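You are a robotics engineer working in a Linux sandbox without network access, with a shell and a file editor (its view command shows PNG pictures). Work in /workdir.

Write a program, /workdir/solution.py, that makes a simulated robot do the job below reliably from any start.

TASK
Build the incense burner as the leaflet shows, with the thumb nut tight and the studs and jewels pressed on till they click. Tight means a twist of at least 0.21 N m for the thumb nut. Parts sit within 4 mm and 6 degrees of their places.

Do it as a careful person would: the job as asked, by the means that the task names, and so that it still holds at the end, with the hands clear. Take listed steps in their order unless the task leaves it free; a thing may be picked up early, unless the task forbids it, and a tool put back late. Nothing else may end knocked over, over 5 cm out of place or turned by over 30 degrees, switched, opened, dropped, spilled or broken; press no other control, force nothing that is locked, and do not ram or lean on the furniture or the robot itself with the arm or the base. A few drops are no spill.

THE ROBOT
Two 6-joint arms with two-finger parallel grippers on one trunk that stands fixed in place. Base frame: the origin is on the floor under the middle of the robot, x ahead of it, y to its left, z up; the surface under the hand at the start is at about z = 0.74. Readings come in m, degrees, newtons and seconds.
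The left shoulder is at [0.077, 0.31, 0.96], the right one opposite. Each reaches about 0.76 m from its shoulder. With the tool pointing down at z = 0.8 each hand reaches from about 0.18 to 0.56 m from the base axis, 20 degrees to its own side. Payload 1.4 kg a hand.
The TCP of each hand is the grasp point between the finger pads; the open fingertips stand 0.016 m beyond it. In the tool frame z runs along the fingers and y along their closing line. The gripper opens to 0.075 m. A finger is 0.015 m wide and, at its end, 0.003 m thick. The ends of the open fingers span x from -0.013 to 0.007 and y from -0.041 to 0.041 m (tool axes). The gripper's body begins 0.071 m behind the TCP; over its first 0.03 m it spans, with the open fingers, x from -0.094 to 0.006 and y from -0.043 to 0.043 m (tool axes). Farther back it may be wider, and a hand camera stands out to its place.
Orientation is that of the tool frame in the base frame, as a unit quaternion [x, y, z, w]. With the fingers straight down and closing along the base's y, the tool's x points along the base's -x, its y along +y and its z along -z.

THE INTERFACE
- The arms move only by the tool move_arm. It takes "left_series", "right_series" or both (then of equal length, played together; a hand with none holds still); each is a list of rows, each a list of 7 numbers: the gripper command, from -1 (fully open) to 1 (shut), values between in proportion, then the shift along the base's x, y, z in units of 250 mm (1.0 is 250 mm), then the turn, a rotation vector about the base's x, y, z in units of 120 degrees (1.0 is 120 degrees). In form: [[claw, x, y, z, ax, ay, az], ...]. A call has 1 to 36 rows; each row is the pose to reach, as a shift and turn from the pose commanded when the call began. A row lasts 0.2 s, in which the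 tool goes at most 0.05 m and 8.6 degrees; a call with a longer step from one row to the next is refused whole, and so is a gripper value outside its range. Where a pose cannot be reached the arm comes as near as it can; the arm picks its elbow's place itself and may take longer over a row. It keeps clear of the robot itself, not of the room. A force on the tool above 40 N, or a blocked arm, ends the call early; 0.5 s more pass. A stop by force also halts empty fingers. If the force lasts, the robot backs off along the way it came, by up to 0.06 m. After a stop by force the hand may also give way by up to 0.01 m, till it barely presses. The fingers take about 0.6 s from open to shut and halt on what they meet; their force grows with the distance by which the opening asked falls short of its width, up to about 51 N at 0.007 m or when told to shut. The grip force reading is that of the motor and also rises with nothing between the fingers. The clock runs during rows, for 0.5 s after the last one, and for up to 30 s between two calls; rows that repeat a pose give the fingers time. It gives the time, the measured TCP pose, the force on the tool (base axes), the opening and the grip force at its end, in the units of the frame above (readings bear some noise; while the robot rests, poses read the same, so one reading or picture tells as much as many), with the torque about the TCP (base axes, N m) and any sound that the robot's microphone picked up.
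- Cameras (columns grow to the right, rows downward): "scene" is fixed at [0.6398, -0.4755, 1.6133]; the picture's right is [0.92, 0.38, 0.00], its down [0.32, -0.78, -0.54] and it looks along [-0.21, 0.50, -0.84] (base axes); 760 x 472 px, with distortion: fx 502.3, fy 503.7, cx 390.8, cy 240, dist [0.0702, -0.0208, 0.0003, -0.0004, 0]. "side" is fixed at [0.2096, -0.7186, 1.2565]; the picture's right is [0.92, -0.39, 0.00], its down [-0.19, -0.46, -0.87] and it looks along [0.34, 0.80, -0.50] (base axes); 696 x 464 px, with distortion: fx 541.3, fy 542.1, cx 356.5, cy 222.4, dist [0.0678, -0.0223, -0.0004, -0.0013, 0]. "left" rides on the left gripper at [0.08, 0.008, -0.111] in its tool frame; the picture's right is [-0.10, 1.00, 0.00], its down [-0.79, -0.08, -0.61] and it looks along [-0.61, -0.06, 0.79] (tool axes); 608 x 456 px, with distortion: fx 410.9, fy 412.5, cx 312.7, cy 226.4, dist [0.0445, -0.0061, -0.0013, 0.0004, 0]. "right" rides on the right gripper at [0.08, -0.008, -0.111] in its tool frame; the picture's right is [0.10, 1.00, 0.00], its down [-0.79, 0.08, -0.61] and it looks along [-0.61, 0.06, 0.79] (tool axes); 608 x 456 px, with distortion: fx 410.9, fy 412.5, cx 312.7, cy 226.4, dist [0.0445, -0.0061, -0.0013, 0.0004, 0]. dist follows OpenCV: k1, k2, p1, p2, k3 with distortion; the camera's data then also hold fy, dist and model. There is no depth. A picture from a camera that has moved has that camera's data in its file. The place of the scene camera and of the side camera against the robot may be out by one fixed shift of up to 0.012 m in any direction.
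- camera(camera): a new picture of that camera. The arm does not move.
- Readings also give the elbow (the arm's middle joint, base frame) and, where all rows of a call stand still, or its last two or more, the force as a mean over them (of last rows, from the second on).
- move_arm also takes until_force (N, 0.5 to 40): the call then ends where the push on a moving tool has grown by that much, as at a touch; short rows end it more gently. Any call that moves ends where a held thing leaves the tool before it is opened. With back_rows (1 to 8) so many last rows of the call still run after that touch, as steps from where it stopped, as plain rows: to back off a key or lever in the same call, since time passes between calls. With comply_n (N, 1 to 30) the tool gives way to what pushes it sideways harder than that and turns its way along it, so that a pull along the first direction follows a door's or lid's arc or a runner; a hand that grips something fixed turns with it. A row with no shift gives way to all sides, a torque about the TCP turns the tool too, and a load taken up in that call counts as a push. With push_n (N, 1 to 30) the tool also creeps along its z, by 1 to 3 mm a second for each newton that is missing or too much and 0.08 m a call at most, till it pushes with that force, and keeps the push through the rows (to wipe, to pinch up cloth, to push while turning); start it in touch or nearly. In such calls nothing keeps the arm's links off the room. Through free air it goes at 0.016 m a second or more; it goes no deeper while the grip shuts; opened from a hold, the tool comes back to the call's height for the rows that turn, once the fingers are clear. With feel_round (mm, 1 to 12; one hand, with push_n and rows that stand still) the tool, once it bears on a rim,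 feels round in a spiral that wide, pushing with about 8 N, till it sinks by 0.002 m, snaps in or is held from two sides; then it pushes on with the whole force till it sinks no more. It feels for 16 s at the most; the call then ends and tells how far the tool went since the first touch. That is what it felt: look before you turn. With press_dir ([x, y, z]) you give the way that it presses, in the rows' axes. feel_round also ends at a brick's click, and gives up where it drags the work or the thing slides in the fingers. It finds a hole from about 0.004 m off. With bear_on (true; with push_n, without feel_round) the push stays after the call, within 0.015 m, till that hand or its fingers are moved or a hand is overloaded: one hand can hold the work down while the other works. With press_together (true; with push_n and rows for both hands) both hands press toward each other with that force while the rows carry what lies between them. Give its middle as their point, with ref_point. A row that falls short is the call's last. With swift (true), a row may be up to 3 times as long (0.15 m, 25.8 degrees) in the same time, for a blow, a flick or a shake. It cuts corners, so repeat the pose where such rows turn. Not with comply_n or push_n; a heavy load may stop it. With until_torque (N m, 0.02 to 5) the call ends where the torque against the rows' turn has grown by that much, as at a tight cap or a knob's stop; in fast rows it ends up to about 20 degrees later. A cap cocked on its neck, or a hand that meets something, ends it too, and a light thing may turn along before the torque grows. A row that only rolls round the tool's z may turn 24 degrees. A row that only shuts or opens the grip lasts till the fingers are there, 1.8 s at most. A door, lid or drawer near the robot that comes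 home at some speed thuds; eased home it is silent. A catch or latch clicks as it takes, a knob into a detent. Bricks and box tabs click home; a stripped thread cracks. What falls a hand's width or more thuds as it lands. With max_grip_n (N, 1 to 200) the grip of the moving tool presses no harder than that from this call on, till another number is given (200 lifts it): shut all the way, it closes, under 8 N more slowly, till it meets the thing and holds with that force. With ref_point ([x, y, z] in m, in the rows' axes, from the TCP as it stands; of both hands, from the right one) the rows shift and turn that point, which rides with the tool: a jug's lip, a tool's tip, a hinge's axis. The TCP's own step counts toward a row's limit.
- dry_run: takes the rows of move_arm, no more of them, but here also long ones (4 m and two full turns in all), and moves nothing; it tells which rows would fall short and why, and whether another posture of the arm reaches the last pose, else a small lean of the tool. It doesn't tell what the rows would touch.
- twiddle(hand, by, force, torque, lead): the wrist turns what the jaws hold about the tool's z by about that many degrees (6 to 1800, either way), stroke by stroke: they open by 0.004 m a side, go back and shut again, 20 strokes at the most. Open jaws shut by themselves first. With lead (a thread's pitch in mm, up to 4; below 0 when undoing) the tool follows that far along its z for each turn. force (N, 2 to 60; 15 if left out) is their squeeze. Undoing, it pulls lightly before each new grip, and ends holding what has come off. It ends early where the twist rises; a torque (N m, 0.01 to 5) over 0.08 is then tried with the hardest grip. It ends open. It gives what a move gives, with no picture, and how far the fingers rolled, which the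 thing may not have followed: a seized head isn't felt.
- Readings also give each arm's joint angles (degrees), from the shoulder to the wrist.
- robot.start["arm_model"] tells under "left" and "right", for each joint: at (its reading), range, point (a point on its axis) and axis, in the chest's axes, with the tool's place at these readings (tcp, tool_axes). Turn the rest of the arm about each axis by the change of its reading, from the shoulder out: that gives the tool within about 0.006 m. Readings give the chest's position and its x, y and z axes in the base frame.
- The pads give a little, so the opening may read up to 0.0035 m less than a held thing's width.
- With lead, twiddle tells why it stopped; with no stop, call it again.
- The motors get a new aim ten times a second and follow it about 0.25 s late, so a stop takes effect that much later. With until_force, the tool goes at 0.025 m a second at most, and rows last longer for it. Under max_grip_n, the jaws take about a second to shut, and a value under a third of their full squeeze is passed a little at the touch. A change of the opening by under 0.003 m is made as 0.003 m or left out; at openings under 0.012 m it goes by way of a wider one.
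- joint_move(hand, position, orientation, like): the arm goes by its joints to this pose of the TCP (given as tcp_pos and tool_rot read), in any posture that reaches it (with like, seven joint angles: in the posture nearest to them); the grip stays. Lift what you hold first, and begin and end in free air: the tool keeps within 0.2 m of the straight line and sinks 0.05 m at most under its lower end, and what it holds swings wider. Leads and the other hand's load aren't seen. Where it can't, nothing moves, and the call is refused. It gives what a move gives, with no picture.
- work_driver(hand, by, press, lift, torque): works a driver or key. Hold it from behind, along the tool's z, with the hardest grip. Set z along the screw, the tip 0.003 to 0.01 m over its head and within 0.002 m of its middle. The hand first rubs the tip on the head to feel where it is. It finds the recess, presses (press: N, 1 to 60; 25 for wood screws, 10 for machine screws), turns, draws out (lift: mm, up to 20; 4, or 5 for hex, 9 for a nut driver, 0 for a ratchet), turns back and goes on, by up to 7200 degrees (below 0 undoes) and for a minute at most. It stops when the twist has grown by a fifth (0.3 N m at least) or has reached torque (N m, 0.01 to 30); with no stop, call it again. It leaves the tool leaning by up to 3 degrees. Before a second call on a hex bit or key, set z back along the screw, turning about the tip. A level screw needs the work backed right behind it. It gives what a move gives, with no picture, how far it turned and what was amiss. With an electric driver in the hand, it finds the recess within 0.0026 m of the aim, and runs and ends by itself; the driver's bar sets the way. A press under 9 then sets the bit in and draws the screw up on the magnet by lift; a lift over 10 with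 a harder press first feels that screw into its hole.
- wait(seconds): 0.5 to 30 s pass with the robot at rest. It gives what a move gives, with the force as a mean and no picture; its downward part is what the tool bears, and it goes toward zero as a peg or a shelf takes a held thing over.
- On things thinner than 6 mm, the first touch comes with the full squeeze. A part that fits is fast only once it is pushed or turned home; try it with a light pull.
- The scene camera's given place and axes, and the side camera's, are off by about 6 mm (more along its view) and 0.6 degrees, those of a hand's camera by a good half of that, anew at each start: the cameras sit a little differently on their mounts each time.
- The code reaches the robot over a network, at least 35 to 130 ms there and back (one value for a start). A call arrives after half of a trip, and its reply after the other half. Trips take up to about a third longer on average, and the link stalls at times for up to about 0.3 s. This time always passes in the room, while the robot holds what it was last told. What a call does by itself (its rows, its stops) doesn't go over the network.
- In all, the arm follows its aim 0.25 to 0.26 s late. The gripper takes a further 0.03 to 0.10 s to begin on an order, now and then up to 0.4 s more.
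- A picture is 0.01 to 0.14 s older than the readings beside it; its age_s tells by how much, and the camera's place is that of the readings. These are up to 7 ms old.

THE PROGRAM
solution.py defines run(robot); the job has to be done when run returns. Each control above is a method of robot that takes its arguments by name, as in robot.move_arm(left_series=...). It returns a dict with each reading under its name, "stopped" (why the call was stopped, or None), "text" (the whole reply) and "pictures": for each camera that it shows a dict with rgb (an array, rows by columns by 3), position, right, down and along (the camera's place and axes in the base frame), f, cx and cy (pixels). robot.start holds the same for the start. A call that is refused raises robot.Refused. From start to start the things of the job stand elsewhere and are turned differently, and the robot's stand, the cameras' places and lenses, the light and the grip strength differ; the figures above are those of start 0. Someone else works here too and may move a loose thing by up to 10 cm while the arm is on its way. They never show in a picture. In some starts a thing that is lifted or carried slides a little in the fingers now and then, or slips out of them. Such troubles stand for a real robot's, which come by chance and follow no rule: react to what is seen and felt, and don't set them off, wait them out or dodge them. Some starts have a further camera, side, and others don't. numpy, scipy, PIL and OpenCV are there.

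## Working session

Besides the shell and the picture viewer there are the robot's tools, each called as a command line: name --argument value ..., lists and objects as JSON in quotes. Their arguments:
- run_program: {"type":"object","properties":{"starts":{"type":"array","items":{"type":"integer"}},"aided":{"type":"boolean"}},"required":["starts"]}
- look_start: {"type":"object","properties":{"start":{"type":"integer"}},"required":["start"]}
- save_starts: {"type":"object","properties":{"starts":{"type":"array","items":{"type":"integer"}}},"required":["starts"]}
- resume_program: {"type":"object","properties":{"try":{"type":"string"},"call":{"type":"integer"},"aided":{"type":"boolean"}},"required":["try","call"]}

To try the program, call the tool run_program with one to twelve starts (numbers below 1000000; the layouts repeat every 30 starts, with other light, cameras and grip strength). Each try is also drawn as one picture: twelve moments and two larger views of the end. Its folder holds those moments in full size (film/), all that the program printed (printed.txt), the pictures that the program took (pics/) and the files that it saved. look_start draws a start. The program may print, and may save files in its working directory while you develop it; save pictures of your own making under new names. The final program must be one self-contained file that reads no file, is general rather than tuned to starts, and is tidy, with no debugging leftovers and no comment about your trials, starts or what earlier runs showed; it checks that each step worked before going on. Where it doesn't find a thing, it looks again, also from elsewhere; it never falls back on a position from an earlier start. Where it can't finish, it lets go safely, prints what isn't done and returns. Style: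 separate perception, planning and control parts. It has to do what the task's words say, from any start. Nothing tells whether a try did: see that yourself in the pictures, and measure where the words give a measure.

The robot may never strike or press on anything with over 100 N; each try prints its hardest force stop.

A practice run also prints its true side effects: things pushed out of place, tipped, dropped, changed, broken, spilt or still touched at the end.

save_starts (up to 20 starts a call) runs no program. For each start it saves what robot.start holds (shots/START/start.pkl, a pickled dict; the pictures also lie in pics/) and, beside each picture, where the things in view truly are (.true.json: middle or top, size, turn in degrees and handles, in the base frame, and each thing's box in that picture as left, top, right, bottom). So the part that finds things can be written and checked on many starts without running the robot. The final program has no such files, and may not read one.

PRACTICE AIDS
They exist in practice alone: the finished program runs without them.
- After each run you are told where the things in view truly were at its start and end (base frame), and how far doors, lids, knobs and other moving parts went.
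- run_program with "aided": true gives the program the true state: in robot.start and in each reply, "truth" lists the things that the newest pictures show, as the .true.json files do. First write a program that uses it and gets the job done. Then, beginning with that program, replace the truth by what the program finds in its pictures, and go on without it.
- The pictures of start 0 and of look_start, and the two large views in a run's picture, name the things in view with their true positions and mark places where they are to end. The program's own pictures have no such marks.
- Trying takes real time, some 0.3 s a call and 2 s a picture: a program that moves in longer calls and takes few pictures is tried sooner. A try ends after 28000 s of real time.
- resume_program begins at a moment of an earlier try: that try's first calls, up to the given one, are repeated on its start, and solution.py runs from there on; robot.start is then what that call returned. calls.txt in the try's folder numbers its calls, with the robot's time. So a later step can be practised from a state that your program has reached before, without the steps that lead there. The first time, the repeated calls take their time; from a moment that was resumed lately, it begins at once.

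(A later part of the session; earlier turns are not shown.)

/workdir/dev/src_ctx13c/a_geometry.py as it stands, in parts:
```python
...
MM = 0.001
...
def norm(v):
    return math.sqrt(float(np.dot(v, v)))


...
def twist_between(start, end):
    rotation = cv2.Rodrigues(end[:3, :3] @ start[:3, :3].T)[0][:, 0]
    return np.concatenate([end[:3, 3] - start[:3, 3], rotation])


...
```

```bash
cd /workdir; cat src/j_plans.py; grep -n -i "stud" src/c_parts.py
```

```text
# =============================================================================
# Planning: grasps, seats, and ways to bring a part to its seat
# =============================================================================

HOVER = 35 * MM
STRAINED = 6.0  # the cost from which a move is better made another way
FINGER_CORNERS = FINGER_OUTLINE[[0, 1, 3]] * [1, 0, 1]


class Grasp:
    """A way to hold a part: the tool's pose in the part's frame, and the side from which the hand comes."""

    def __init__(self, tool, away, width, cost, seats, inside):
        self.tool, self.away, self.width, self.cost, self.seats, self.inside = tool, away, width, cost, seats, inside

    def opened(self, play):
        return min(self.width + (-play if self.inside else play), FULL_GAP)

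    def spun(self, spin):
        return Grasp(spin @ self.tool, spin[:3, :3] @ self.away, self.width, self.cost, self.seats, self.inside)


def grasps(width, floor, tilts, place=np.eye(4), spins=(0,), cost=0.0, seats=True, inside=False):
    """Grasps on the z axis of `place`, fingertips at `floor`; `tilts` are the least, the best and the most."""
    found = []
    for spin, tilt in itertools.product(spins, range(tilts[0], tilts[2] + 1, 5)):
        attitude = tool_attitude(spin, tilt) @ shift(*-PAD)
        tool = place @ shift(z=floor * MM - apply(attitude, FINGER_CORNERS)[:, 2].min()) @ attitude
        found.append(Grasp(tool, place[:3, 2], width * MM, cost + ((tilt - tilts[1]) / 25) ** 2, seats, inside))
    return found


def all_round(width, height):
    """Grasps from every side on the diameter at that height, for a part that has fallen over."""
    attitudes = {tilt: tool_attitude(0, tilt) for tilt in range(-165, 195, 5)}
    return [Grasp(at_mm(0, 0, height) @ attitude @ shift(*-PAD) @ at_mm(0, 0, -back), -attitude[:3, 2], width * MM,
                  abs(tilt - 15) / 40 + back / 3, False, False) for tilt, attitude in attitudes.items() for back in (0, 3)]


BODY_WALL = at_mm(0, 38.5, 89.6) @ turn_x(-6.4)
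GRASPS = {
    'foot': grasps(11.8, 123, (0, 15, 45)) + grasps(5.8, 154, (0, 15, 45), cost=3.0),
    'stud': grasps(13.8, 2.7, (15, 25, 35)) + grasps(4.4, 3.8, (-40, 5, 90), turn_y(180), seats=False),
    'jewel': grasps(15.8, 2.5, (0, 10, 30)) + grasps(15.8, 2.5, (-25, 10, 50), cost=0.1, seats=False),
    'band': grasps(37.6, 2, (-35, -5, 50)),
    'bead': grasps(47.6, 9, (-35, -5, 50)),
    'neck': grasps(55.4, 11, (-35, -5, 50)),
    'capital': grasps(47, 12.5, (-25, 0, 50)),
    'washer': grasps(25.8, 1.2, (-25, 0, 50)),
    'nut': grasps(28.4, 5.5, (0, 0, 0)) + grasps(28.4, 4, (5, 5, 50), seats=False),
    'body': (grasps(7.7, -20, (5, 15, 25), BODY_WALL, (0, 180))
             + grasps(7.7, -20, (30, 15, 55), BODY_WALL, (0, 180), seats=False)),
    'liner': (grasps(41, 17, (10, 20, 45), inside=True)
              + grasps(30.4, -6, (0, 20, 60), at_mm(-38, 0, 35.5), cost=1.0, seats=False)),
    'grate': grasps(12.6, 9, (5, 20, 50)),
    'lid': grasps(17.4, 34, (0, 15, 55), spins=range(0, 90, 15)),
}
RESCUE_GRASPS = {
    'stud': all_round(13.8, 3.7), 'jewel': all_round(15.8, 4), 'band': all_round(37.6, 5), 'bead': all_round(47.6, 16),
    'neck': all_round(26, 4) + all_round(55.4, 19), 'capital': all_round(47, 18), 'liner': all_round(53, 12),
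    'nut': all_round(28.4, 10.5) + grasps(17.8, -4.3, (-20, 5, 30), turn_y(180), seats=False),
    'body': all_round(67, 10) + grasps(7.7, -14, (55, 15, 70), BODY_WALL, (0, 180), seats=False),
    'grate': all_round(12.6, 15) + all_round(42, 1), 'lid': all_round(17.4, 41) + all_round(52, 4),
}


class Seat:
    """Where a part belongs on another thing or, with no base, on the table.

    The part is brought to `rise` above it, meets its peg or hole at `gate` above it,
    has `play` to either side once it is on, and is pushed on with `force` at the most.
    """

    STEEPEST_PUSH = 16  # from the vertical; a flatter push would slide the foot

    def __init__(self, name, base, local, rise, gate=0.0, play=0.0, force=0.0, spins=None):
        self.name, self.base, self.local = name, base, local
        self.rise, self.gate, self.play, self.force = rise, gate, play, force
        self.spins = spins or spins_of(SHAPES[name])

    @property
    def pose(self):
        return self.local if self.base is None else self.base.pose @ self.local

    @property
    def away(self):
        return UP if self.base is None else self.pose[:3, 2]

    def push(self, force):
        return -force * (turn_z(heading(self.away)) @ turn_y(min(angle_between(self.away, UP), self.STEEPEST_PUSH)))[:3, 2]

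    def error(self, thing):
        """How a thing is off the seat, as a twist in the seat's axes."""
        return twist_between(np.eye(4), thing.shape.alike(inverse(self.pose) @ thing.pose, np.eye(4)))


class Option:
    """A planned move with its cost; it is false where no move was found."""

    def __init__(self, cost=math.inf, **details):
        self.cost = cost
        self.__dict__.update(details)

    def __bool__(self):
        return bool(self.cost < math.inf)

    def then(self, cost, **details):
        return Option(**{**self.__dict__, **details, 'cost': self.cost + cost})


def cheapest(options):
    return min(options, key=lambda option: option.cost, default=Option())


def cheapest_after(options, extra_cost):
    """The cheapest option once a further, dearly computed cost is added."""
    best = Option()
    for option in sorted(options, key=lambda o: o.cost):
        if option.cost >= best.cost:
            break
        best = cheapest([best, option.then(extra_cost(option))])
    return best


def pick_rise(thing):
    return 60 * MM if thing.name == 'foot' else HOVER


def spins_of(shape):
    return [turn_z(angle) for angle in range(0, 360, shape.period or 15)]


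def along_pads(tool, direction):
    return unit(direction - tool[:3, 1] * (direction @ tool[:3, 1]))


def gap_cost(gap):
    return math.inf if gap < 1.5 * MM else (max(0.0, 7 - gap / MM) / 3) ** 2 + (max(0.0, 16 - gap / MM) / 16) ** 2


class Planner:
    def __init__(self, world, room):
        self.world, self.room = world, room
        self.random = np.random.default_rng(0)
        self.unrest = 0.0  # chance costs, so that what has failed is not done the same way again

    def obstacles(self, side, but=(), other_joints=PARKED):
        return Obstacles(self.world, self.room, side, but, other_joints)

    def posture_cost(self, side, *tools):
        hand = self.world.hands[side]
        to_model, cost = inverse(hand.stand), 0.0
        for tool in tools:
            joints = solve_joints(side, to_model @ tool, -10)
            if joints is None:
                return math.inf
            joints = joints - hand.offsets
            margins = np.minimum(joints - JOINT_LOW, JOINT_HIGH - joints)
            if margins.min() < 3:
                return math.inf
            cost = max(cost, ((np.maximum([15, 15, 30, 18, 20, 20] - margins, 0) / 13) ** 2).sum()
                       + (joints[4] / 60) ** 2 + (joints[5] / 110) ** 2)
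        return cost

    def line_of_sight(self, side, tool):
        """Balls from the hand's camera to its fingertips."""
        points = np.linspace(self.world.cameras[side].local[:3, 3], PAD, 16)[:-1]
        return carried(tool, np.column_stack([points, np.linspace(1, 5, len(points)) * MM]))

    def crowding_cost(self, obstacles, seat, tool, lift, gap, width):
        """What it costs that things, or the robot's body, are near the hand on its way along `lift` and as it pushes."""
        hand, joints, push = obstacles.hand, obstacles.hand.joints_for(tool), seat.push(seat.force)
        balls = hand.balls(joints, gap)
        balls[FINGERS:, 3] += 6 * MM
        if seat.base is None:
            balls = np.concatenate([balls, hand.balls(joints, width)[:FINGERS], self.line_of_sight(hand.side, tool)])
        if (balls[:, 2] - balls[:, 3]).min() < TABLE_Z - 0.8 * MM:
            return math.inf
        heights = np.linspace(5 * MM, norm(lift), 2 + int(norm(lift) / 0.025))
        swept = np.concatenate([balls + np.append(unit(lift) * height, 0) for height in heights])
        aims = [hand.joints_for(moved(tool, lift))] + [leaning(hand.side, joints, share * push) for share in (0, 0.5, 1)]
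        return gap_cost(obstacles.gaps(swept).min()) + gap_cost(min(body_room(hand.side, aim, gap) for aim in aims) / 2)

    def station(self, obstacles, seat, grasp, play):
        """The best of a shape's like-looking spins for a hand to work at a seat."""
        options, pose, away = [], seat.pose, seat.away
        for spin in seat.spins:
            tool = pose @ spin @ grasp.tool
            lift = along_pads(tool, away) * seat.rise
            cost = self.posture_cost(obstacles.hand.side, tool, moved(tool, lift)) + (tool[:3, 1] @ away / 0.6) ** 2
            options.append(Option(cost + self.unrest * self.random.random(), spin=spin, tool=tool, lift=lift))
        gaps = grasp.opened(play), grasp.width
        return cheapest_after(options, lambda o: self.crowding_cost(obstacles, seat, o.tool, o.lift, *gaps))

    def picks(self, thing, pose=None):
        """All ways to take a thing from the table, where it is or where it might be put."""
        lying = Seat(thing.name, None, thing.pose if pose is None else pose, pick_rise(thing))
        rescues = RESCUE_GRASPS.get(thing.name, []) if lying.pose[2, 2] < 0.9 else []

        def feasible(choice):
            for side in SIDES:
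                obstacles, whim = self.obstacles(side, [thing]), self.unrest ** 2 * self.random.random()
                for grasp in choice:
                    station = self.station(obstacles, lying, grasp, 14 * MM)
                    if station:
                        cost = station.cost + grasp.cost + whim
                        yield Option(cost, thing=thing, side=side, grasp=grasp.spun(station.spin))
        usual = list(feasible(GRASPS[thing.name]))
        return usual if cheapest(usual).cost < 2 * STRAINED else usual + list(feasible(rescues))

    def can_take(self, thing, side, grasp):
        hand = self.world.hands[side]
        joints = hand.joints_for(thing.pose @ grasp.tool, -2)
        return joints is not None and self.obstacles(side, [thing]).gaps(hand.balls(joints)).min() > -2 * MM

    def setting(self, thing, side, grasp, seat):
        if seat.base is not None and not grasp.seats:
            return Option()
        return self.station(self.obstacles(side, self.world.riders(thing)), seat, grasp, 8 * MM)

    def carry(self, picks, seat):
        """The best way for one hand to take a thing and set it on a seat."""
        return cheapest_after(picks, lambda p: self.setting(p.thing, p.side, p.grasp, seat).cost).then(0, seat=seat)

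    def meeting(self, thing, side, held, seat, samples=2500):
        """Where one hand can pass a thing to the other, so that this one can set it on the seat."""
        taker, pairs = OTHER[side], []
        for grasp in GRASPS[thing.name]:
            if grasp.width == held.width < 20 * MM:  # too small a hold for four fingers
                continue
            cost = grasp.cost + self.setting(thing, taker, grasp, seat).cost
            for spun in map(grasp.spun, spins_of(thing.shape)) if cost < math.inf else ():
                relative = inverse(held.tool) @ spun.tool
                gap = ball_gaps(carried(relative, hand_balls(spun.width, ARM_GUARD)),
                                hand_balls(held.opened(3 * MM), ARM_GUARD)).min()
                pairs.append(Option(cost + gap_cost(gap + 2 * MM) + 0.5 * relative[1, 1] ** 2, grasp=spun))
        least = cheapest(pairs).cost
        pairs = [pair for pair in pairs if pair.cost < least + 1.2]
        options, to_part = [], inverse(held.tool)
        low = [self.room.near + 0.06, -0.2, 0.80, 10, 20, -115]
        high = [0.52, 0.2, 1.05, 110, 100, 115]
        for x, y, z, inward, tilt, roll in self.random.uniform(low, high, (samples if pairs else 0, 6)):
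            giving = shift(x, y, z) @ tool_attitude(-inward * SIDES[side], tilt) @ turn_z(roll)
            cost = self.posture_cost(side, giving, moved(giving, (giving @ to_part)[:3, :3] @ held.away * HOVER))
            for pair in self.random.choice(pairs, 4) if cost < 2.5 else ():
                pose = giving @ to_part
                taking, lift = pose @ pair.grasp.tool, pose[:3, :3] @ pair.grasp.away * HOVER
                options.append(pair.then(cost + self.posture_cost(taker, taking, moved(taking, lift)) + 7 * (z - 0.8),
                                         giving=giving, taking=taking, lift=lift))
        around = {each: self.obstacles(each, [thing]) for each in SIDES}

        def crowding(option):
            stops = [(side, option.giving), (side, moved(option.giving, -option.lift)),
                     (taker, option.taking), (taker, moved(option.taking, option.lift))]
            return gap_cost(min(around[each].clearance_at(tool) for each, tool in stops) - 12 * MM)
        return cheapest_after(options, crowding)

    def pass_over(self, picks, seat):
        """The best way to take a thing with one hand and set it on a seat with the other."""
        firsts = [cheapest(p for p in picks if p.side == side and p.grasp.away[2] < 0) for side in SIDES]
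        best = cheapest_after(firsts, lambda p: self.meeting(p.thing, p.side, p.grasp, seat, 600).cost)
        return best.then(0, seat=seat)

    def free_spots(self, thing, sides, keep_clear=(), wanted=5):
        """Clear places on the table that are handy for these arms."""
        radius = thing.shape.radius
        spots = np.array([cell for cell in self.world.cells[::2, ::2].reshape(-1, 3)
                          if self.room.holds(cell[0], cell[1], radius + 0.02)])
        taken = np.concatenate([cloud_balls(t.shape, t.pose) for t in [*self.world.things, *keep_clear] if t is not thing])
        gaps = ball_gaps(np.column_stack([spots * [1, 1, 0], np.full(len(spots), radius)]), taken * [1, 1, 0, 0])
        costs = (np.maximum(0.06 - gaps, 0) / 0.03) ** 2 + 1e3 * (gaps < 0.025)
        for side in sides:
            costs += ((np.linalg.norm((spots - arm_base(side))[:, :2], axis=1) - 0.36) / 0.1) ** 2
        costs += 2 * np.linalg.norm(spots - thing.middle, axis=1) + (np.maximum(0.32 - spots[:, 0], 0) / 0.05) ** 2
        chosen = []
        for index in np.argsort(costs)[:np.count_nonzero(costs < 1e3)]:
            if len(chosen) < wanted and all(norm(spots[index] - other) > 0.05 for other in chosen):
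                chosen.append(spots[index])
        return [spot * [1, 1, 0] for spot in chosen]

    def table_seats(self, thing, spots):
        yaws = range(0, thing.shape.period or 1, 30)
        return [Seat(thing.name, None, moved(resting(thing.shape, USUAL_TILTS.get(thing.name, (0,))[0], yaw), spot), HOVER)
                for spot in spots for yaw in yaws]

    def makeshift(self, thing, side, grasp, spots):
        """The best way to let a thing go just over the table, hanging as nearly right way up as it can."""
        options = []
        for spot, tilt in itertools.product(spots, (-35, -25, -10, 10, 25, 40, 45, 50)):
            attitude = tool_attitude(heading(spot - arm_base(side)), tilt)
            pose, balls = attitude @ inverse(grasp.tool), carried(attitude, hand_balls(grasp.width))
            lowest = min(apply(pose, thing.shape.cloud)[:, 2].min(), (balls[:, 2] - balls[:, 3]).min() - MM)
            seat = Seat(thing.name, None, moved(pose, spot + UP * (TABLE_Z - lowest)), HOVER, spins=[np.eye(4)])
            options.append(Option(abs(tilt_off(thing.name, pose)) / 6, seat=seat))
        return cheapest_after(options, lambda o: self.setting(thing, side, grasp, o.seat).cost)

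    def righting(self, thing, picks):
        """The pick with which one move can turn a fallen thing farthest toward its usual lie."""
        spots = {side: self.free_spots(thing, [side], wanted=2) for side in SIDES}
        return cheapest_after(picks, lambda p: self.makeshift(thing, p.side, p.grasp, spots[p.side]).cost)

    def straight(self, picks, seat):
        return self.carry(picks, seat) or self.pass_over(picks, seat)

    def relay(self, thing, picks, seat):
        """The best way to put a thing down where it can then be taken to its seat."""
        options = []
        for sides in (['left'], ['right'], SIDES):
            for stop in self.table_seats(thing, self.free_spots(thing, sides, wanted=3)):
                options.append(self.straight(picks, stop))
        return cheapest_after(options, lambda o: self.straight(self.picks(thing, o.seat.pose), seat).cost)

    def reaches(self, seat):
        """Whether either hand could work at a seat without strain; one that faces the robot is too poorly seen."""
        return seat.away[0] > -0.4 and any(
            grasp.cost + self.station(self.obstacles(side), seat, grasp, 8 * MM).cost < STRAINED
            for side in SIDES for grasp in GRASPS[seat.name] if grasp.seats)

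    def viewpoint(self, point, sides, across):
        """Where one of these hands has a near view of a point, as nearly across a level direction as it can."""
        options = []
        for side, turn, tilt, distance in itertools.product(sides, (-50, -25, 0, 25, 50), (0, 15, 30, 45), (0.11, 0.18)):
            azimuth = heading(point - arm_base(side)) + turn
            tool = shift(*point) @ tool_attitude(azimuth, tilt) @ shift(0.46 * distance - 0.03, 0, -distance)
            cost = self.posture_cost(side, tool) + 10 * distance + (tilt / 40) ** 2 + self.unrest * self.random.random()
            options.append(Option(cost + 6 * (turn_z(azimuth)[:3, 0] @ across) ** 2, side=side, tool=tool))
        return cheapest_after(options, lambda o: gap_cost(self.obstacles(o.side).clearance_at(o.tool) - 0.02))

    def is_clear(self, foot, pose):
        """Whether no loose part lies where the foot would stand."""
        return all(np.abs(apply(inverse(pose) @ t.pose, t.shape.cloud)[:, :2]).max(1).min() > foot.shape.high[0] + 5 * MM
                   for t in filter(self.world.is_loose, self.world.things))

    def site(self, foot, hemmed_in):
        """Where the foot is handy for both arms, with the loose parts that lie in the way there."""
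        others = list(filter(self.world.is_loose, self.world.things))
        clouds = [apply(t.pose, t.shape.cloud) for t in others]
        half, nut = foot.shape.high[0], at_mm(0, 0, 180) @ GRASPS['nut'][0].tool
        options = []
        for x, y in self.world.cells[..., :2].reshape(-1, 2):
            reaches = {side: norm((arm_base(side) - [x, y, 0])[:2]) for side in SIDES}
            nearer = min(reaches, key=reaches.get)
            if reaches[nearer] < 0.44 and self.room.holds(x, y, half + 0.015):
                pose = shift(x, y, TABLE_Z)
                gaps = [np.abs(cloud[:, :2] - [x, y]).max(1).min() - half for cloud in clouds]
                in_the_way = [t for t, gap in zip(others, gaps) if gap < (0.02 if t.name in GRASPS else 0.012)]
                if all(t.name in GRASPS for t in in_the_way) and all(
                        gap > 0.06 for t, gap in zip(others, gaps) if t in hemmed_in):
                    cost = 0.6 * self.posture_cost(nearer, pose @ turn_z(heading(pose[:3, 3] - arm_base(nearer))) @ nut)
                    cost += (max(0.0, reaches[OTHER[nearer]] - 0.42) / 0.07) ** 2 + 0.5 * len(in_the_way)
                    cost += sum(max(0.0, 0.04 - gap) for gap in gaps if gap > 0.02) / 0.08 + 2 * max(0.0, -y)
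                    cost += (max(0.0, 0.385 - x) / 0.025) ** 2
                    options.append(Option(cost, pose=pose, in_the_way=in_the_way))
        return cheapest(options)


1:STUD_SEAT = at_mm(58, 58, 19.7)
16:          [(circle(2.6, STUD_SEAT), UP)], period=90, coloured=(-1, 40 * MM)),
17:    Shape('stud', [Solid('round', BRASS, [(0, -9.85), (1.2, -9.85), (2.17, -8.85), (2.17, 0), (0, 0)], crisp=False),
42:COUNTS = {name: {'stud': 4, 'jewel': 4, 'band': 2}.get(name, 1) for name in SHAPES}
```

```bash
cd /workdir; grep -n "moves\|MOVES" dev/hooks.py | head; cat > dev/t52.py <<'E'
import glob,sys,os,pickle
for f in sorted(glob.glob('/workdir/src/*.py')): exec(compile(open(f).read(),f,'exec'))
np.set_printoptions(precision=0,suppress=True,linewidth=200)
E=[]
for f in sorted(glob.glob('runs/0[3-9]*/moves.pkl')):
    if int(f[5:8])<35: continue
    try: M=pickle.load(open(f,'rb'))
    except Exception: continue
    for i,m in enumerate(M):
        if len(m)<8: continue
        s,_,_,aim,read,rows,kind,F=m
        if kind!='follow': continue
        t=twist_between(aim,read);e=norm(t[:3])/MM;a=math.degrees(norm(t[3:]))
        E.append((e,a,norm(np.array(F))))
        if e>16 or norm(np.array(F))>7:
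            nx=next((x for x in M[i+1:] if x[0]==s),None)
            print(f[5:17],i,s[0],'at',aim[:3,3]/MM,'err',t[:3]/MM,round(a,1),'F',np.array(F),'| next',nx and (nx[6],twist_between(nx[3],nx[4])[:3]/MM,np.array(nx[7])))
E=np.array(E);np.set_printoptions(precision=1);print(len(E),np.percentile(E,[50,90,99,99.5,99.8],axis=0))
E
python dev/t52.py | sed 's/array//g' | cut -c1-170 | tail -90
```

```text
6:_S=dict(call=0,pic=0,moves=[])
31:    finally: _S['moves'].append((side,a0,r0,aims[-1],s.read[side],len(aims),sys._getframe(2).f_code.co_name,s.reply[side+'_force']))
102:    log('cpu %.0f'%time.process_time());pickle.dump(_S['moves'],open('moves.pkl','wb'));pickle.dump(_S.get('shots'),open('shots.pkl','wb'));pickle.dump(_S.get('fits'),open('fits.pkl','wb'))
046_start255 728 r at [ 635. -212.  861.] err [ 2. -2.  0.] 0.9 F [-10.  -2.  -1.] | next ('glide', ([ 3., -2.,  2.]), ([-1., -1.,  1.]))
046_start256 321 l at [367.  22. 951.] err [1. 0. 3.] 3.1 F [-6.  5. -8.] | next ('glide', ([-2.,  3.,  1.]), ([ 0., -1., -5.]))
046_start256 389 l at [540. 471. 795.] err [ 0. -2. -1.] 0.8 F [ 8.  3. -1.] | next ('glide', ([2., 0., 3.]), ([ 6.,  1., -1.]))
046_start256 736 r at [634. -11. 825.] err [2. 4. 3.] 0.2 F [-9. -5.  1.] | next ('glide', ([-1.,  1., -9.]), ([-7., -4.,  0.]))
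051_start257 303 l at [605. 202. 793.] err [1. 1. 2.] 0.6 F [-10.   2.   1.] | next ('glide', ([2., 0., 3.]), ([-1.,  1.,  0.]))
051_start257 356 l at [614. 152. 791.] err [2. 3. 2.] 0.8 F [-7.  2.  1.] | next ('glide', ([1., 1., 1.]), ([-1.,  1.,  0.]))
051_start257 444 l at [ 378. -151.  931.] err [4. 5. 7.] 0.8 F [-4.  6. -2.] | next ('glide', ([4., 5., 9.]), ([ 1., -0., -0.]))
051_start258 59 l at [383.  66. 948.] err [ 1. -0. -1.] 0.7 F [ 5. -4. -3.] | next ('glide', ([-2.,  1.,  4.]), ([-2.,  2., -4.]))
051_start258 102 r at [654. -10. 789.] err [-0. -1.  2.] 0.3 F [-6. -3.  1.] | next ('follow', ([1., 0., 0.]), ([ 2.,  0., -2.]))
051_start258 114 l at [ 496. -156.  940.] err [123.  35. -95.] 43.2 F [ 3. -1. -1.] | next ('follow', ([ 2., -2.,  1.]), ([ 1., -0.,  0.]))
051_start258 203 r at [ 570. -228.  851.] err [0. 0. 2.] 0.4 F [8. 0. 0.] | next ('follow', ([ 0.,  0., -4.]), ([ 3., -1.,  1.]))
051_start258 268 r at [ 672. -264.  814.] err [2. 2. 2.] 0.6 F [ 7.  1. -1.] | next ('follow', ([ 0., -1., -4.]), ([ 1., -0., -0.]))
051_start258 290 l at [457. 124. 861.] err [ 0. -1.  3.] 0.4 F [-9.  3. -1.] | next ('follow', ([ 2., -0.,  1.]), ([ 0.,  0., -0.]))
051_start258 295 l at [571. 294. 852.] err [-0. -0.  3.] 0.4 F [-9. -1. -1.] | next ('follow', ([-1., -0., -5.]), ([-2., -0., -1.]))
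051_start258 306 r at [ 572. -271.  851.] err [2. 0. 2.] 0.6 F [-8. -0. -0.] | next ('follow', ([ 1., -2., -4.]), ([-4., -1., -1.]))
051_start258 308 r at [ 678. -222.  815.] err [ 3. -2.  5.] 0.5 F [ 7.  2. -0.] | next ('follow', ([ 2., -0., -2.]), ([ 6.,  0., -0.]))
051_start258 312 r at [ 566. -416.  852.] err [ 2. -1.  1.] 0.4 F [-10.   2.  -1.] | next ('follow', ([ 0., -1., -1.]), ([ 7., -2.,  0.]))
051_start258 313 r at [ 621. -401.  881.] err [ 0. -1. -1.] 0.2 F [ 7. -2.  0.] | next ('follow', ([ 4., -2., -1.]), ([ 7.,  3., -0.]))
051_start258 314 r at [549. -90. 837.] err [ 4. -2. -1.] 0.2 F [ 7.  3. -0.] | next ('follow', ([2., 1., 3.]), ([-3., -1.,  0.]))
051_start258 353 r at [ 610. -333.  835.] err [3. 0. 1.] 0.6 F [9. 0. 0.] | next ('follow', ([ 1.,  1., -3.]), ([ 2., -0., -0.]))
051_start258 357 r at [669. -93. 816.] err [ 1. -2.  3.] 0.1 F [-7. -3.  0.] | next ('follow', ([ 3.,  2., -1.]), ([ 1.,  0., -1.]))
051_start258 384 r at [ 476. -559.  798.] err [ 3. -0. -0.] 0.4 F [-7.  2.  1.] | next ('follow', ([ 1.,  1., -2.]), ([ 1., -1., -0.]))
051_start259 173 r at [ 447. -120.  803.] err [ 0. -1.  2.] 0.3 F [-7. -2.  1.] | next ('glide', ([ 3., -1.,  4.]), ([0., 0., 1.]))
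051_start259 303 l at [ 321. -150.  790.] err [0. 0. 1.] 0.3 F [ 4. -6. -2.] | next ('glide', ([ 2., -1.,  6.]), ([ 1., -2.,  1.]))
051_start259 693 r at [ 626. -293.  812.] err [1. 5. 3.] 0.3 F [ 9. -1. -0.] | next ('glide', ([1., 3., 4.]), ([-1.,  0.,  0.]))
051_start260 386 r at [373.  75. 950.] err [-1. -1.  1.] 0.3 F [-5. -6. -3.] | next ('glide', ([-1., -2., -3.]), ([ 2.,  2., -0.]))
051_start260 402 l at [551. 110. 804.] err [-0.  3.  0.] 0.4 F [-8.  3.  1.] | next ('glide', ([2., 4., 2.]), ([-0.,  1.,  1.]))
051_start262 508 l at [550. 291. 794.] err [ 2. -0.  0.] 0.2 F [ 7. -1. -0.] | next ('glide', ([ 1., -1., -3.]), ([ 4., -0.,  0.]))
051_start262 712 r at [ 329.   14. 1002.] err [ 0. -2.  3.] 0.6 F [-4. -4. -4.] | next ('glide', ([-1., -1.,  3.]), ([ 0.,  1., -1.]))
051_start263 136 r at [311. 146. 804.] err [0. 1. 3.] 0.2 F [-3. -7.  0.] | next ('glide', ([-1.,  1.,  2.]), ([ 0., -1.,  0.]))
051_start263 422 l at [554. 460. 792.] err [ 1. -1.  3.] 0.4 F [ 8.  3. -0.] | next ('glide', ([1., 1., 4.]), ([-1.,  0.,  0.]))
051_start265 7 l at [459. 301. 982.] err [-1. -4.  0.] 0.4 F [-6.  0. -4.] | next ('follow', ([-0., -2., -1.]), ([ 1., -1.,  1.]))
051_start265 205 r at [ 624. -342.  810.] err [2. 1. 1.] 0.4 F [ 9. -0.  0.] | next ('glide', ([ 1.,  1., -1.]), ([-0.,  1.,  1.]))
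051_start265 652 r at [593. -79. 867.] err [ 3. -1.  4.] 0.2 F [-7. -3. -1.] | next ('glide', ([2., 1., 3.]), ([-2., -0., -1.]))
051_start266 314 l at [376.  41. 951.] err [-0.  1.  2.] 3.1 F [-3.  1. -6.] | next ('glide', ([-3.,  4.,  0.]), ([ 1., -1., -3.]))
051_start266 361 l at [518. 175. 794.] err [2. 0. 0.] 0.5 F [ 7. -4. -2.] | next ('glide', ([1., 0., 0.]), ([-2.,  2.,  0.]))
051_start266 723 r at [ 369.   35. 1013.] err [ 175. -289. -122.] 42.0 F [-0. -0.  0.] | next ('follow', ([ 1.,  1., -1.]), ([ 4.,  0., -0.]))
051_start267 301 l at [375.  86. 949.] err [ 1. -1.  4.] 2.6 F [-2.  2. -8.] | next ('glide', ([-2.,  1.,  5.]), ([ 3., -1., -4.]))
051_start268 358 l at [468. 199. 792.] err [-0. -2.  1.] 0.7 F [-8.  0.  1.] | next ('glide', ([ 1., -1.,  2.]), ([0., 0., 0.]))
051_start268 482 l at [609. 265. 811.] err [-1. -0.  3.] 0.1 F [-9.  1.  0.] | next ('glide', ([-0.,  0.,  3.]), ([-2., -0.,  1.]))
051_start268 696 r at [ 611. -142.  862.] err [ 0. -2. -1.] 0.3 F [-10.  -2.  -1.] | next ('glide', ([ 2., -1.,  1.]), ([2., 1., 1.]))
051_start268 800 r at [ 373.   32. 1039.] err [-1.  0. -1.] 0.3 F [-5. -6. -6.] | next ('glide', ([-1.,  1., -6.]), ([5., 5., 4.]))
054_start269 76 r at [496. -75. 944.] err [0. 1. 2.] 0.3 F [-7. -3. -2.] | next ('glide', ([-1.,  1., -2.]), ([1., 0., 1.]))
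054_start269 426 r at [432. -42. 808.] err [ 2. -1.  5.] 0.5 F [-7. -3.  1.] | next ('glide', ([ 0., -1.,  2.]), ([ 1.,  0., -0.]))
054_start269 811 r at [ 666. -430.  819.] err [ 4.  2. 12.] 1.9 F [-9.  3.  1.] | next ('glide', ([ 6.,  0., 14.]), ([-2.,  1.,  1.]))
054_start270 688 r at [ 620. -119.  828.] err [-1. -3.  1.] 0.2 F [-9. -1. -0.] | next ('glide', ([ 2., -2.,  4.]), ([ 1.,  0., -0.]))
054_start271 54 r at [378.   8. 945.] err [ 7. -4.  1.] 3.8 F [ 5.  5. -3.] | next ('glide', ([ 4., -1., 19.]), ([ 1., -1.,  0.]))
054_start271 677 l at [361.  21. 949.] err [-0. -1. -1.] 0.3 F [-6.  4. -2.] | next ('glide', ([-0.,  0.,  0.]), ([-0.,  0.,  0.]))
054_start272 186 l at [529.  93. 870.] err [-0.  0. -0.] 0.5 F [-8. -2.  2.] | next ('glide', ([-0.,  1., -4.]), ([ 1.,  1., -0.]))
054_start272 220 l at [657.  41. 792.] err [1. 0. 4.] 0.2 F [ 8. -4. -0.] | next ('glide', ([0., 1., 3.]), ([ 5., -2., -1.]))
054_start274 186 l at [322.  39. 801.] err [ 98. -69.  76.] 58.7 F [ 1.  0. -2.] | next ('follow', ([ 1., -0.,  0.]), ([1., 0., 1.]))
054_start274 466 l at [361. -71. 793.] err [ 1. -1.  0.] 0.7 F [-5.  7.  1.] | next ('glide', ([ 2., -0.,  2.]), ([ 1., -0.,  0.]))
054_start274 618 l at [388.  88. 939.] err [ 3.  4. 35.] 6.2 F [ 0.  0. -1.] | next ('follow', ([ 1., -0.,  2.]), ([0., 0., 1.]))
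054_start274 656 r at [ 624. -244.  886.] err [-2. -1.  2.] 0.5 F [-7. -1. -1.] | next ('follow', ([-1.,  2., -1.]), ([1., 0., 0.]))
054_start274 683 l at [584. 195. 835.] err [-4. -0.  0.] 0.4 F [-7.  1. -1.] | next ('follow', ([ 0., -1., -2.]), ([ 2., -0., -0.]))
054_start274 697 r at [ 570. -236.  856.] err [-1.  3. -1.] 0.4 F [8. 1. 1.] | next ('follow', ([1., 2., 0.]), ([0., 0., 1.]))
054_start274 714 l at [543. 548. 877.] err [-1.  2.  3.] 0.2 F [-7. -2. -1.] | next ('follow', ([-0.,  0.,  0.]), ([-3., -1., -2.]))
054_start274 744 r at [669. -80. 823.] err [-5. -2. -6.] 0.3 F [ 9.  3. -1.] | next ('follow', ([-1.,  1., -5.]), ([ 1.,  1., -0.]))
054_start274 790 r at [669. -81. 823.] err [ 0. -0.  3.] 0.6 F [ 7.  2. -0.] | next ('follow', ([-3.,  3., -6.]), ([ 0., -0., -2.]))
054_start274 815 r at [432.   0. 917.] err [-2.  1.  2.] 0.8 F [-6. -5. -3.] | next ('follow', ([-1.,  1.,  0.]), ([-2.,  1., -1.]))
054_start274 822 r at [506.  48. 889.] err [-1.  0. -4.] 0.3 F [-6. -5. -2.] | next ('follow', ([-2.,  1., -2.]), ([2., 0., 0.]))
054_start274 839 l at [670. 345. 810.] err [-1.  1.  3.] 0.3 F [-9. -1.  2.] | next ('follow', ([-0., -0., -0.]), ([ 2.,  2., -1.]))
054_start275 65 l at [ 305. -144.  927.] err [ 6. -4. 15.] 1.9 F [-0. -0.  1.] | next ('glide', ([2., 1., 0.]), ([-2.,  2., -2.]))
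054_start275 453 l at [585. 270. 808.] err [-0. -0.  0.] 0.1 F [-9. -0.  0.] | next ('glide', ([ 1., -2.,  1.]), ([-2., -0.,  1.]))
054_start276 383 l at [617. 115. 798.] err [ 1. -1.  3.] 0.4 F [-8.  2.  1.] | next ('glide', ([ 2., -2.,  3.]), ([ 8., -3., -2.]))
054_start276 643 r at [ 367.   19. 1010.] err [-0.  1. -5.] 1.2 F [5. 6. 1.] | next ('glide', ([ 1., -0., -4.]), ([ 1.,  2., -0.]))
054_start278 264 l at [335. -45. 861.] err [1. 1. 2.] 0.4 F [-4.  6. -2.] | next ('follow', ([ 2.,  1., -0.]), ([ 0., -1.,  0.]))
054_start278 283 r at [ 590. -360.  835.] err [-0. -1.  3.] 0.6 F [8. 0. 0.] | next ('follow', ([ 0., -0.,  5.]), ([-2.,  0., -0.]))
054_start278 310 l at [474. 137. 860.] err [-2.  1.  2.] 0.2 F [-7.  4. -1.] | next ('follow', ([-0., -0.,  1.]), ([-0., -0.,  0.]))
054_start278 377 r at [601. -45. 839.] err [ 0. -2.  1.] 0.3 F [-6. -5.  0.] | next ('follow', ([ 2.,  2., -0.]), ([0., 1., 0.]))
054_start278 416 l at [693. 416. 817.] err [2. 1. 3.] 0.7 F [10.  1. -2.] | next ('follow', ([ 0.,  2., -2.]), ([ 5., -1.,  0.]))
054_start278 423 l at [672. 137. 816.] err [ 4.  6. 22.] 1.8 F [-6.  2.  4.] | next ('follow', ([ -1.,  -5., -20.]), ([ 2., -0.,  0.]))
054_start278 424 l at [220. 300. 980.] err [ -1.  -5. -20.] 1.6 F [ 2. -0.  0.] | next ('follow', ([-3.,  1.,  2.]), ([ 2., -0.,  1.]))
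054_start278 467 l at [528. 147. 911.] err [-2. -1. -3.] 0.5 F [ 8. -4.  1.] | next ('follow', ([-2., -0., -1.]), ([ 1., -0.,  1.]))
054_start278 472 l at [674. 139. 815.] err [-13.   4.  -5.] 3.3 F [-11.   3.   2.] | next ('follow', ([11., -5.,  5.]), ([0., 1., 1.]))
054_start288 21 l at [353.  -7. 800.] err [1. 1. 2.] 0.2 F [-5.  6.  2.] | next ('glide', ([ 2., -0.,  3.]), ([0., 0., 0.]))
054_start288 185 r at [ 570. -230.  851.] err [ 1. -0.  2.] 0.2 F [-10.  -2.   0.] | next ('follow', ([-1.,  1., -3.]), ([ 1.,  0., -0.]))
054_start288 200 r at [ 647. -486.  842.] err [ 1. -0.  1.] 0.1 F [-10.   2.   0.] | next ('follow', ([ 2., -1.,  1.]), ([1., 0., 0.]))
054_start288 249 r at [ 478.  168. 1021.] err [ 3. -1. -5.] 0.7 F [ 7.  4. -2.] | next ('glide', ([ 1., -1., -1.]), ([-1., -1.,  1.]))
054_start288 486 r at [562. -77. 795.] err [1. 0. 3.] 0.2 F [-8. -4. -0.] | next ('glide', ([ 3., -1.,  5.]), ([ 0., -0.,  0.]))
054_start288 774 l at [435. -67. 804.] err [1. 1. 1.] 0.6 F [ 5. -5. -1.] | next ('glide', ([1., 1., 1.]), ([-5.,  5.,  0.]))
054_start308 15 r at [ 459. -301.  982.] err [-1.  1.  0.] 0.2 F [-7.  1. -3.] | next ('follow', ([ 1., -0., -0.]), ([ 1., -0., -0.]))
054_start308 110 l at [516. 125. 880.] err [-0.  0.  3.] 0.4 F [-8. -2.  2.] | next ('glide', ([ 0.,  3., -1.]), ([1., 0., 1.]))
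054_start308 222 l at [ 339. -161.  797.] err [24. -9. 42.] 6.9 F [-1.  5.  7.] | next ('glide', ([ 52., -18.,  85.]), ([-5., 12., 20.]))
054_start308 226 l at [220. 300. 980.] err [  31.   23. -179.] 36.1 F [ 1. -0.  2.] | next ('follow', ([-6., -1., -1.]), ([-1., -0., -1.]))
11222 [[ 2.5  0.5  1.5]
 [ 5.3  0.9  3.8]
 [13.   2.9  8.5]
 [15.8  3.6  9.4]
 [51.8  6.9 10.3]]
```

```bash
cd /workdir; sed -n 20,45p dev/hooks.py | cut -c1-220; cat > dev/t53.py <<'E'
import glob,sys,os,pickle
for f in sorted(glob.glob('/workdir/src/*.py')): exec(compile(open(f).read(),f,'exec'))
np.set_printoptions(precision=0,suppress=True,linewidth=200)
n=good=bad=0;rows=[]
for f in sorted(glob.glob('runs/0[3-9]*/moves.pkl')):
    if int(f[5:8])<40: continue
    try: M=pickle.load(open(f,'rb'))
    except Exception: continue
    for i,m in enumerate(M):
        s,a0,r0,aim,read,_,kind,F=m
        if kind!='follow': continue
        pv=next((x for x in M[:i][::-1] if x[0]==s),None)
        if pv is None: continue
        n+=1
        t=twist_between(pv[3],pv[4]);sh=max(norm(t[:3])/.045,norm(t[3:])/math.radians(8))
        if sh>0.25:
            u=twist_between(aim,read)
            c=-(u[:3]@t[:3])/(t[:3]@t[:3])
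            rows.append((norm(t[:3])/MM,f[5:17],i,s[0],pv[6],t[:3]/MM,round(math.degrees(norm(t[3:])),1),np.array(pv[7]),'then',u[:3]/MM,round(math.degrees(norm(u[3:])),1),round(c,1)))
print(n,len(rows))
for r in sorted(rows,key=lambda r:-r[0])[:60]: print(*r[1:])
E
python dev/t53.py | cut -c1-170
```

```text
            return r
        return g
def _wrap(cls,name):
    def deco(f):
        old=getattr(cls,name);setattr(cls,name,lambda s,*a,**k:f(old,s,*a,**k))
    return deco
def mmdeg(t): return np.r_[t[:3]/MM,np.degrees(t[3:])]
@_wrap(Arms,'send')
def _(old,s,side,aims,*a,**k):
    a0,r0=s.aim[side],s.read[side]
    try: old(s,side,aims,*a,**k)
    finally: _S['moves'].append((side,a0,r0,aims[-1],s.read[side],len(aims),sys._getframe(2).f_code.co_name,s.reply[side+'_force']))
@_wrap(Arms,'nudge')
def _(old,s,side,pose,*a,**k):
    e0=mmdeg(twist_between(pose,s.world.hands[side].pose));old(s,side,pose,*a,**k)
    log('      nudge',side[0],e0[:3],'->',mmdeg(twist_between(pose,s.world.hands[side].pose)),'F',s.reply[side+'_force'])
@_wrap(Setback,'__init__')
def _(old,s,*a): old(s,*a);say('SETBACK',*a)
def _trace(cls,name,pre=None,post=None):
    @_wrap(cls,name)
    def _(old,s,*a,**k):
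        if pre: pre(s,*a,**k)
        r=old(s,*a,**k)
        if post: post(s,*a,**k)
        return r
def _at(tag): return lambda s,*a:log('   ',tag,s.thing.name,'AT',mmdeg(s.seat.error(s.thing))-[0,0,s.seat.gate/MM*(tag not in('home',)),0,0,0],'F',s.arms.reply[s.side+'_force'])
8573 389
046_start245 270 r follow [ 128. -445.  -44.] 68.2 [-1.  0. -0.] then [-0. -1.  1.] 0.3 -0.0
040_start202 1428 r follow [ 255. -223. -136.] 79.5 [-1. -0.  0.] then [ 5.  0. -1.] 1.1 -0.0
051_start266 724 r follow [ 175. -289. -122.] 42.0 [-0. -0.  0.] then [ 1.  1. -1.] 0.4 0.0
046_start253 792 r follow [  85. -260. -137.] 9.1 [-3.  0. -1.] then [-0. -1.  1.] 0.2 -0.0
046_start255 525 l follow [179. 194. -91.] 53.8 [ 1. -0.  0.] then [-1.  1. -3.] 0.6 -0.0
054_start308 226 l glide [ 108. -103.  166.] 34.6 [-2. 10. 29.] then [  31.   23. -179.] 36.1 0.6
054_start308 227 l follow [  31.   23. -179.] 36.1 [ 1. -0.  2.] then [-6. -1. -1.] 0.7 -0.0
051_start258 115 l follow [123.  35. -95.] 43.2 [ 3. -1. -1.] then [ 2. -2.  1.] 0.3 -0.0
054_start274 187 l follow [ 98. -69.  76.] 58.7 [ 1.  0. -2.] then [ 1. -0.  0.] 0.4 -0.0
040_start202 449 l follow [-60. -98. -34.] 13.0 [ 1. -0.  0.] then [ 2. -0.  1.] 0.5 0.0
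040_start201 436 l follow [88. 15. -1.] 4.7 [ 3. -2. -0.] then [1. 0. 1.] 0.2 -0.0
046_start248 362 r follow [22. 16. 64.] 9.4 [-6. -1.  6.] then [-24. -16. -63.] 9.7 1.0
046_start248 363 r follow [-24. -16. -63.] 9.7 [ 1.  0. -1.] then [ 1. -1. -0.] 0.9 0.0
040_start202 1226 r follow [60. 26. -4.] 16.0 [-2.  1.  0.] then [ 0. -2. -0.] 0.6 0.0
040_start202 1149 r follow [17. 51.  9.] 7.5 [-2. 12.  3.] then [-13. -47. -14.] 6.5 0.9
046_start251 55 l follow [ -5. -53.  12.] 34.3 [ 2. -3. -1.] then [ 1. -0.  1.] 0.4 -0.0
040_start202 1245 r follow [ -4. -53. -12.] 7.4 [ 1. -0. -0.] then [-2. -1. -0.] 0.3 -0.0
040_start202 1244 r follow [ 6. 51. 14.] 6.8 [-6. 14.  6.] then [ -4. -53. -12.] 7.4 1.0
040_start202 1498 r follow [10. 51. 12.] 7.3 [-12.  16.   4.] then [ -3. -50. -11.] 6.9 0.9
040_start202 1320 r follow [ 4. 51. 10.] 7.0 [-6. 12.  5.] then [ -4. -50. -10.] 7.3 1.0
040_start202 1323 r follow [ -4. -50. -10.] 7.3 [ 1. -0. -0.] then [1. 8. 5.] 1.7 0.2
040_start202 1150 r follow [-13. -47. -14.] 6.5 [ 0.  1. -0.] then [0. 0. 3.] 0.6 0.0
040_start202 1501 r follow [ -3. -50. -11.] 6.9 [-1.  0. -0.] then [2. 9. 5.] 1.5 0.2
040_start202 1427 r follow [28. 25.  5.] 5.6 [3. 6. 0.] then [ 255. -223. -136.] 79.5 -0.6
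040_start202 1272 r follow [-22. -28.  -7.] 5.7 [ 0. -1. -0.] then [-2. -0.  0.] 0.4 -0.0
040_start202 1270 r follow [22. 28.  7.] 5.7 [4. 5. 1.] then [-22. -28.  -7.] 5.7 1.0
054_start274 619 l follow [ 3.  4. 35.] 6.2 [ 0.  0. -1.] then [ 1. -0.  2.] 0.6 -0.0
046_start248 394 l follow [30. -1. 12.] 6.7 [3. 1. 3.] then [-31.   1.  -9.] 6.8 1.0
046_start248 395 l follow [-31.   1.  -9.] 6.8 [-1. -1. -0.] then [ 1.  0. -3.] 0.7 0.0
040_start202 1169 r follow [ 4. 22. 22.] 1.6 [-2.  7.  4.] then [ -4. -23. -21.] 2.0 1.0
046_start248 400 l follow [ 15.  -5. -27.] 4.2 [-2. -0. -0.] then [0. 2. 0.] 0.2 0.0
040_start202 1170 r follow [ -4. -23. -21.] 2.0 [1. 0. 1.] then [1. 3. 7.] 0.9 0.2
040_start202 1425 r follow [ -6. -29.  -7.] 3.9 [ 1. -1.  1.] then [ 2. 12.  4.] 1.9 0.4
040_start202 1221 r follow [ 7. 27. 10.] 3.3 [-2.  8.  2.] then [ -5. -27.  -7.] 3.7 1.0
040_start202 1422 r follow [ 6. 28.  7.] 3.9 [-0.  7.  3.] then [ -6. -29.  -7.] 3.9 1.0
040_start202 1224 r follow [ -5. -27.  -7.] 3.7 [ 1. -1.  1.] then [ 2. 12.  6.] 2.0 0.5
051_start257 61 l set_gap [15. -3. 24.] 4.6 [ 0.  0. -0.] then [ 1. -2. -3.] 0.3 0.1
051_start257 53 l glide [-15.   3. -23.] 4.8 [ 1. -1. -5.] then [13.  8.  2.] 3.2 0.3
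043_start227 60 l glide [16. -4. 22.] 4.8 [-1.  0. -1.] then [ 2.  0. -1.] 0.4 -0.0
043_start227 53 l glide [-16.   3. -21.] 4.7 [-1.  0. -5.] then [13. 10. -2.] 3.4 0.2
046_start248 399 l follow [-15.   4.  22.] 4.1 [-13.   2.   9.] then [ 15.  -5. -27.] 4.2 1.2
040_start202 680 r follow [-18. -15. -14.] 5.5 [-8. -1.  1.] then [ 6.  3. -2.] 1.1 0.1
046_start250 357 l set_gap [  5.   4. -26.] 5.1 [-3.  0.  1.] then [ 0.  1. -3.] 0.5 -0.1
054_start287 58 l glide [-13.   3. -22.] 5.0 [-0. -0. -5.] then [10.  9. -0.] 3.2 0.1
054_start287 66 l set_gap [13. -4. 21.] 4.7 [-1. -0. -0.] then [ 2. -1.  3.] 0.4 -0.1
054_start271 54 r glide [ -9.  -5. -21.] 3.9 [ 1.  1. -4.] then [ 7. -4.  1.] 3.8 0.1
046_start255 74 r glide [11.  5. 20.] 3.6 [ 0.  0. -0.] then [-1.  2. -0.] 0.5 0.0
054_start278 424 l follow [ 4.  6. 22.] 1.8 [-6.  2.  4.] then [ -1.  -5. -20.] 1.6 0.9
046_start248 391 r follow [ 6.  3. 20.] 2.8 [-5. -2.  2.] then [ -6.  -4. -19.] 2.4 1.0
046_start255 67 r glide [ -8.  -6. -19.] 3.8 [-4. -3. -5.] then [ 7. -1.  0.] 3.8 0.1
054_start270 52 l glide [ -9.   6. -18.] 3.5 [-5.  3. -6.] then [ 0. -2.  1.] 0.9 0.1
043_start225 98 r glide [ 8.  4. 19.] 2.9 [-3. -1. -1.] then [ 2.  1. -2.] 0.4 0.0
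051_start262 65 r glide [ -7.  -4. -19.] 3.6 [-1. -1. -5.] then [-0.  2. -0.] 0.5 -0.0
043_start229 65 l glide [ -8.   5. -19.] 3.5 [-2.  1. -6.] then [ 0. -0.  1.] 1.1 0.0
051_start259 76 l glide [ -8.   5. -18.] 3.3 [-2.  2. -5.] then [-1. -0.  3.] 1.0 0.1
046_start248 396 r follow [ -6.  -4. -19.] 2.4 [0. 0. 0.] then [ 1. -2.  0.] 0.5 0.0
054_start278 427 l follow [ -1.  -5. -20.] 1.6 [ 2. -0.  0.] then [-3.  1.  2.] 0.8 0.1
046_start251 137 r set_gap [ 5.  6. 19.] 4.4 [-0.  0. -0.] then [1. 2. 4.] 1.3 -0.2
043_start222 57 l glide [ -9.   5. -17.] 3.5 [-2.  1. -5.] then [-1.  2. -1.] 0.9 -0.1
051_start263 43 l glide [ -8.   5. -18.] 3.5 [ 1.  0. -4.] then [-3.  2.  1.] 1.0 -0.0
```

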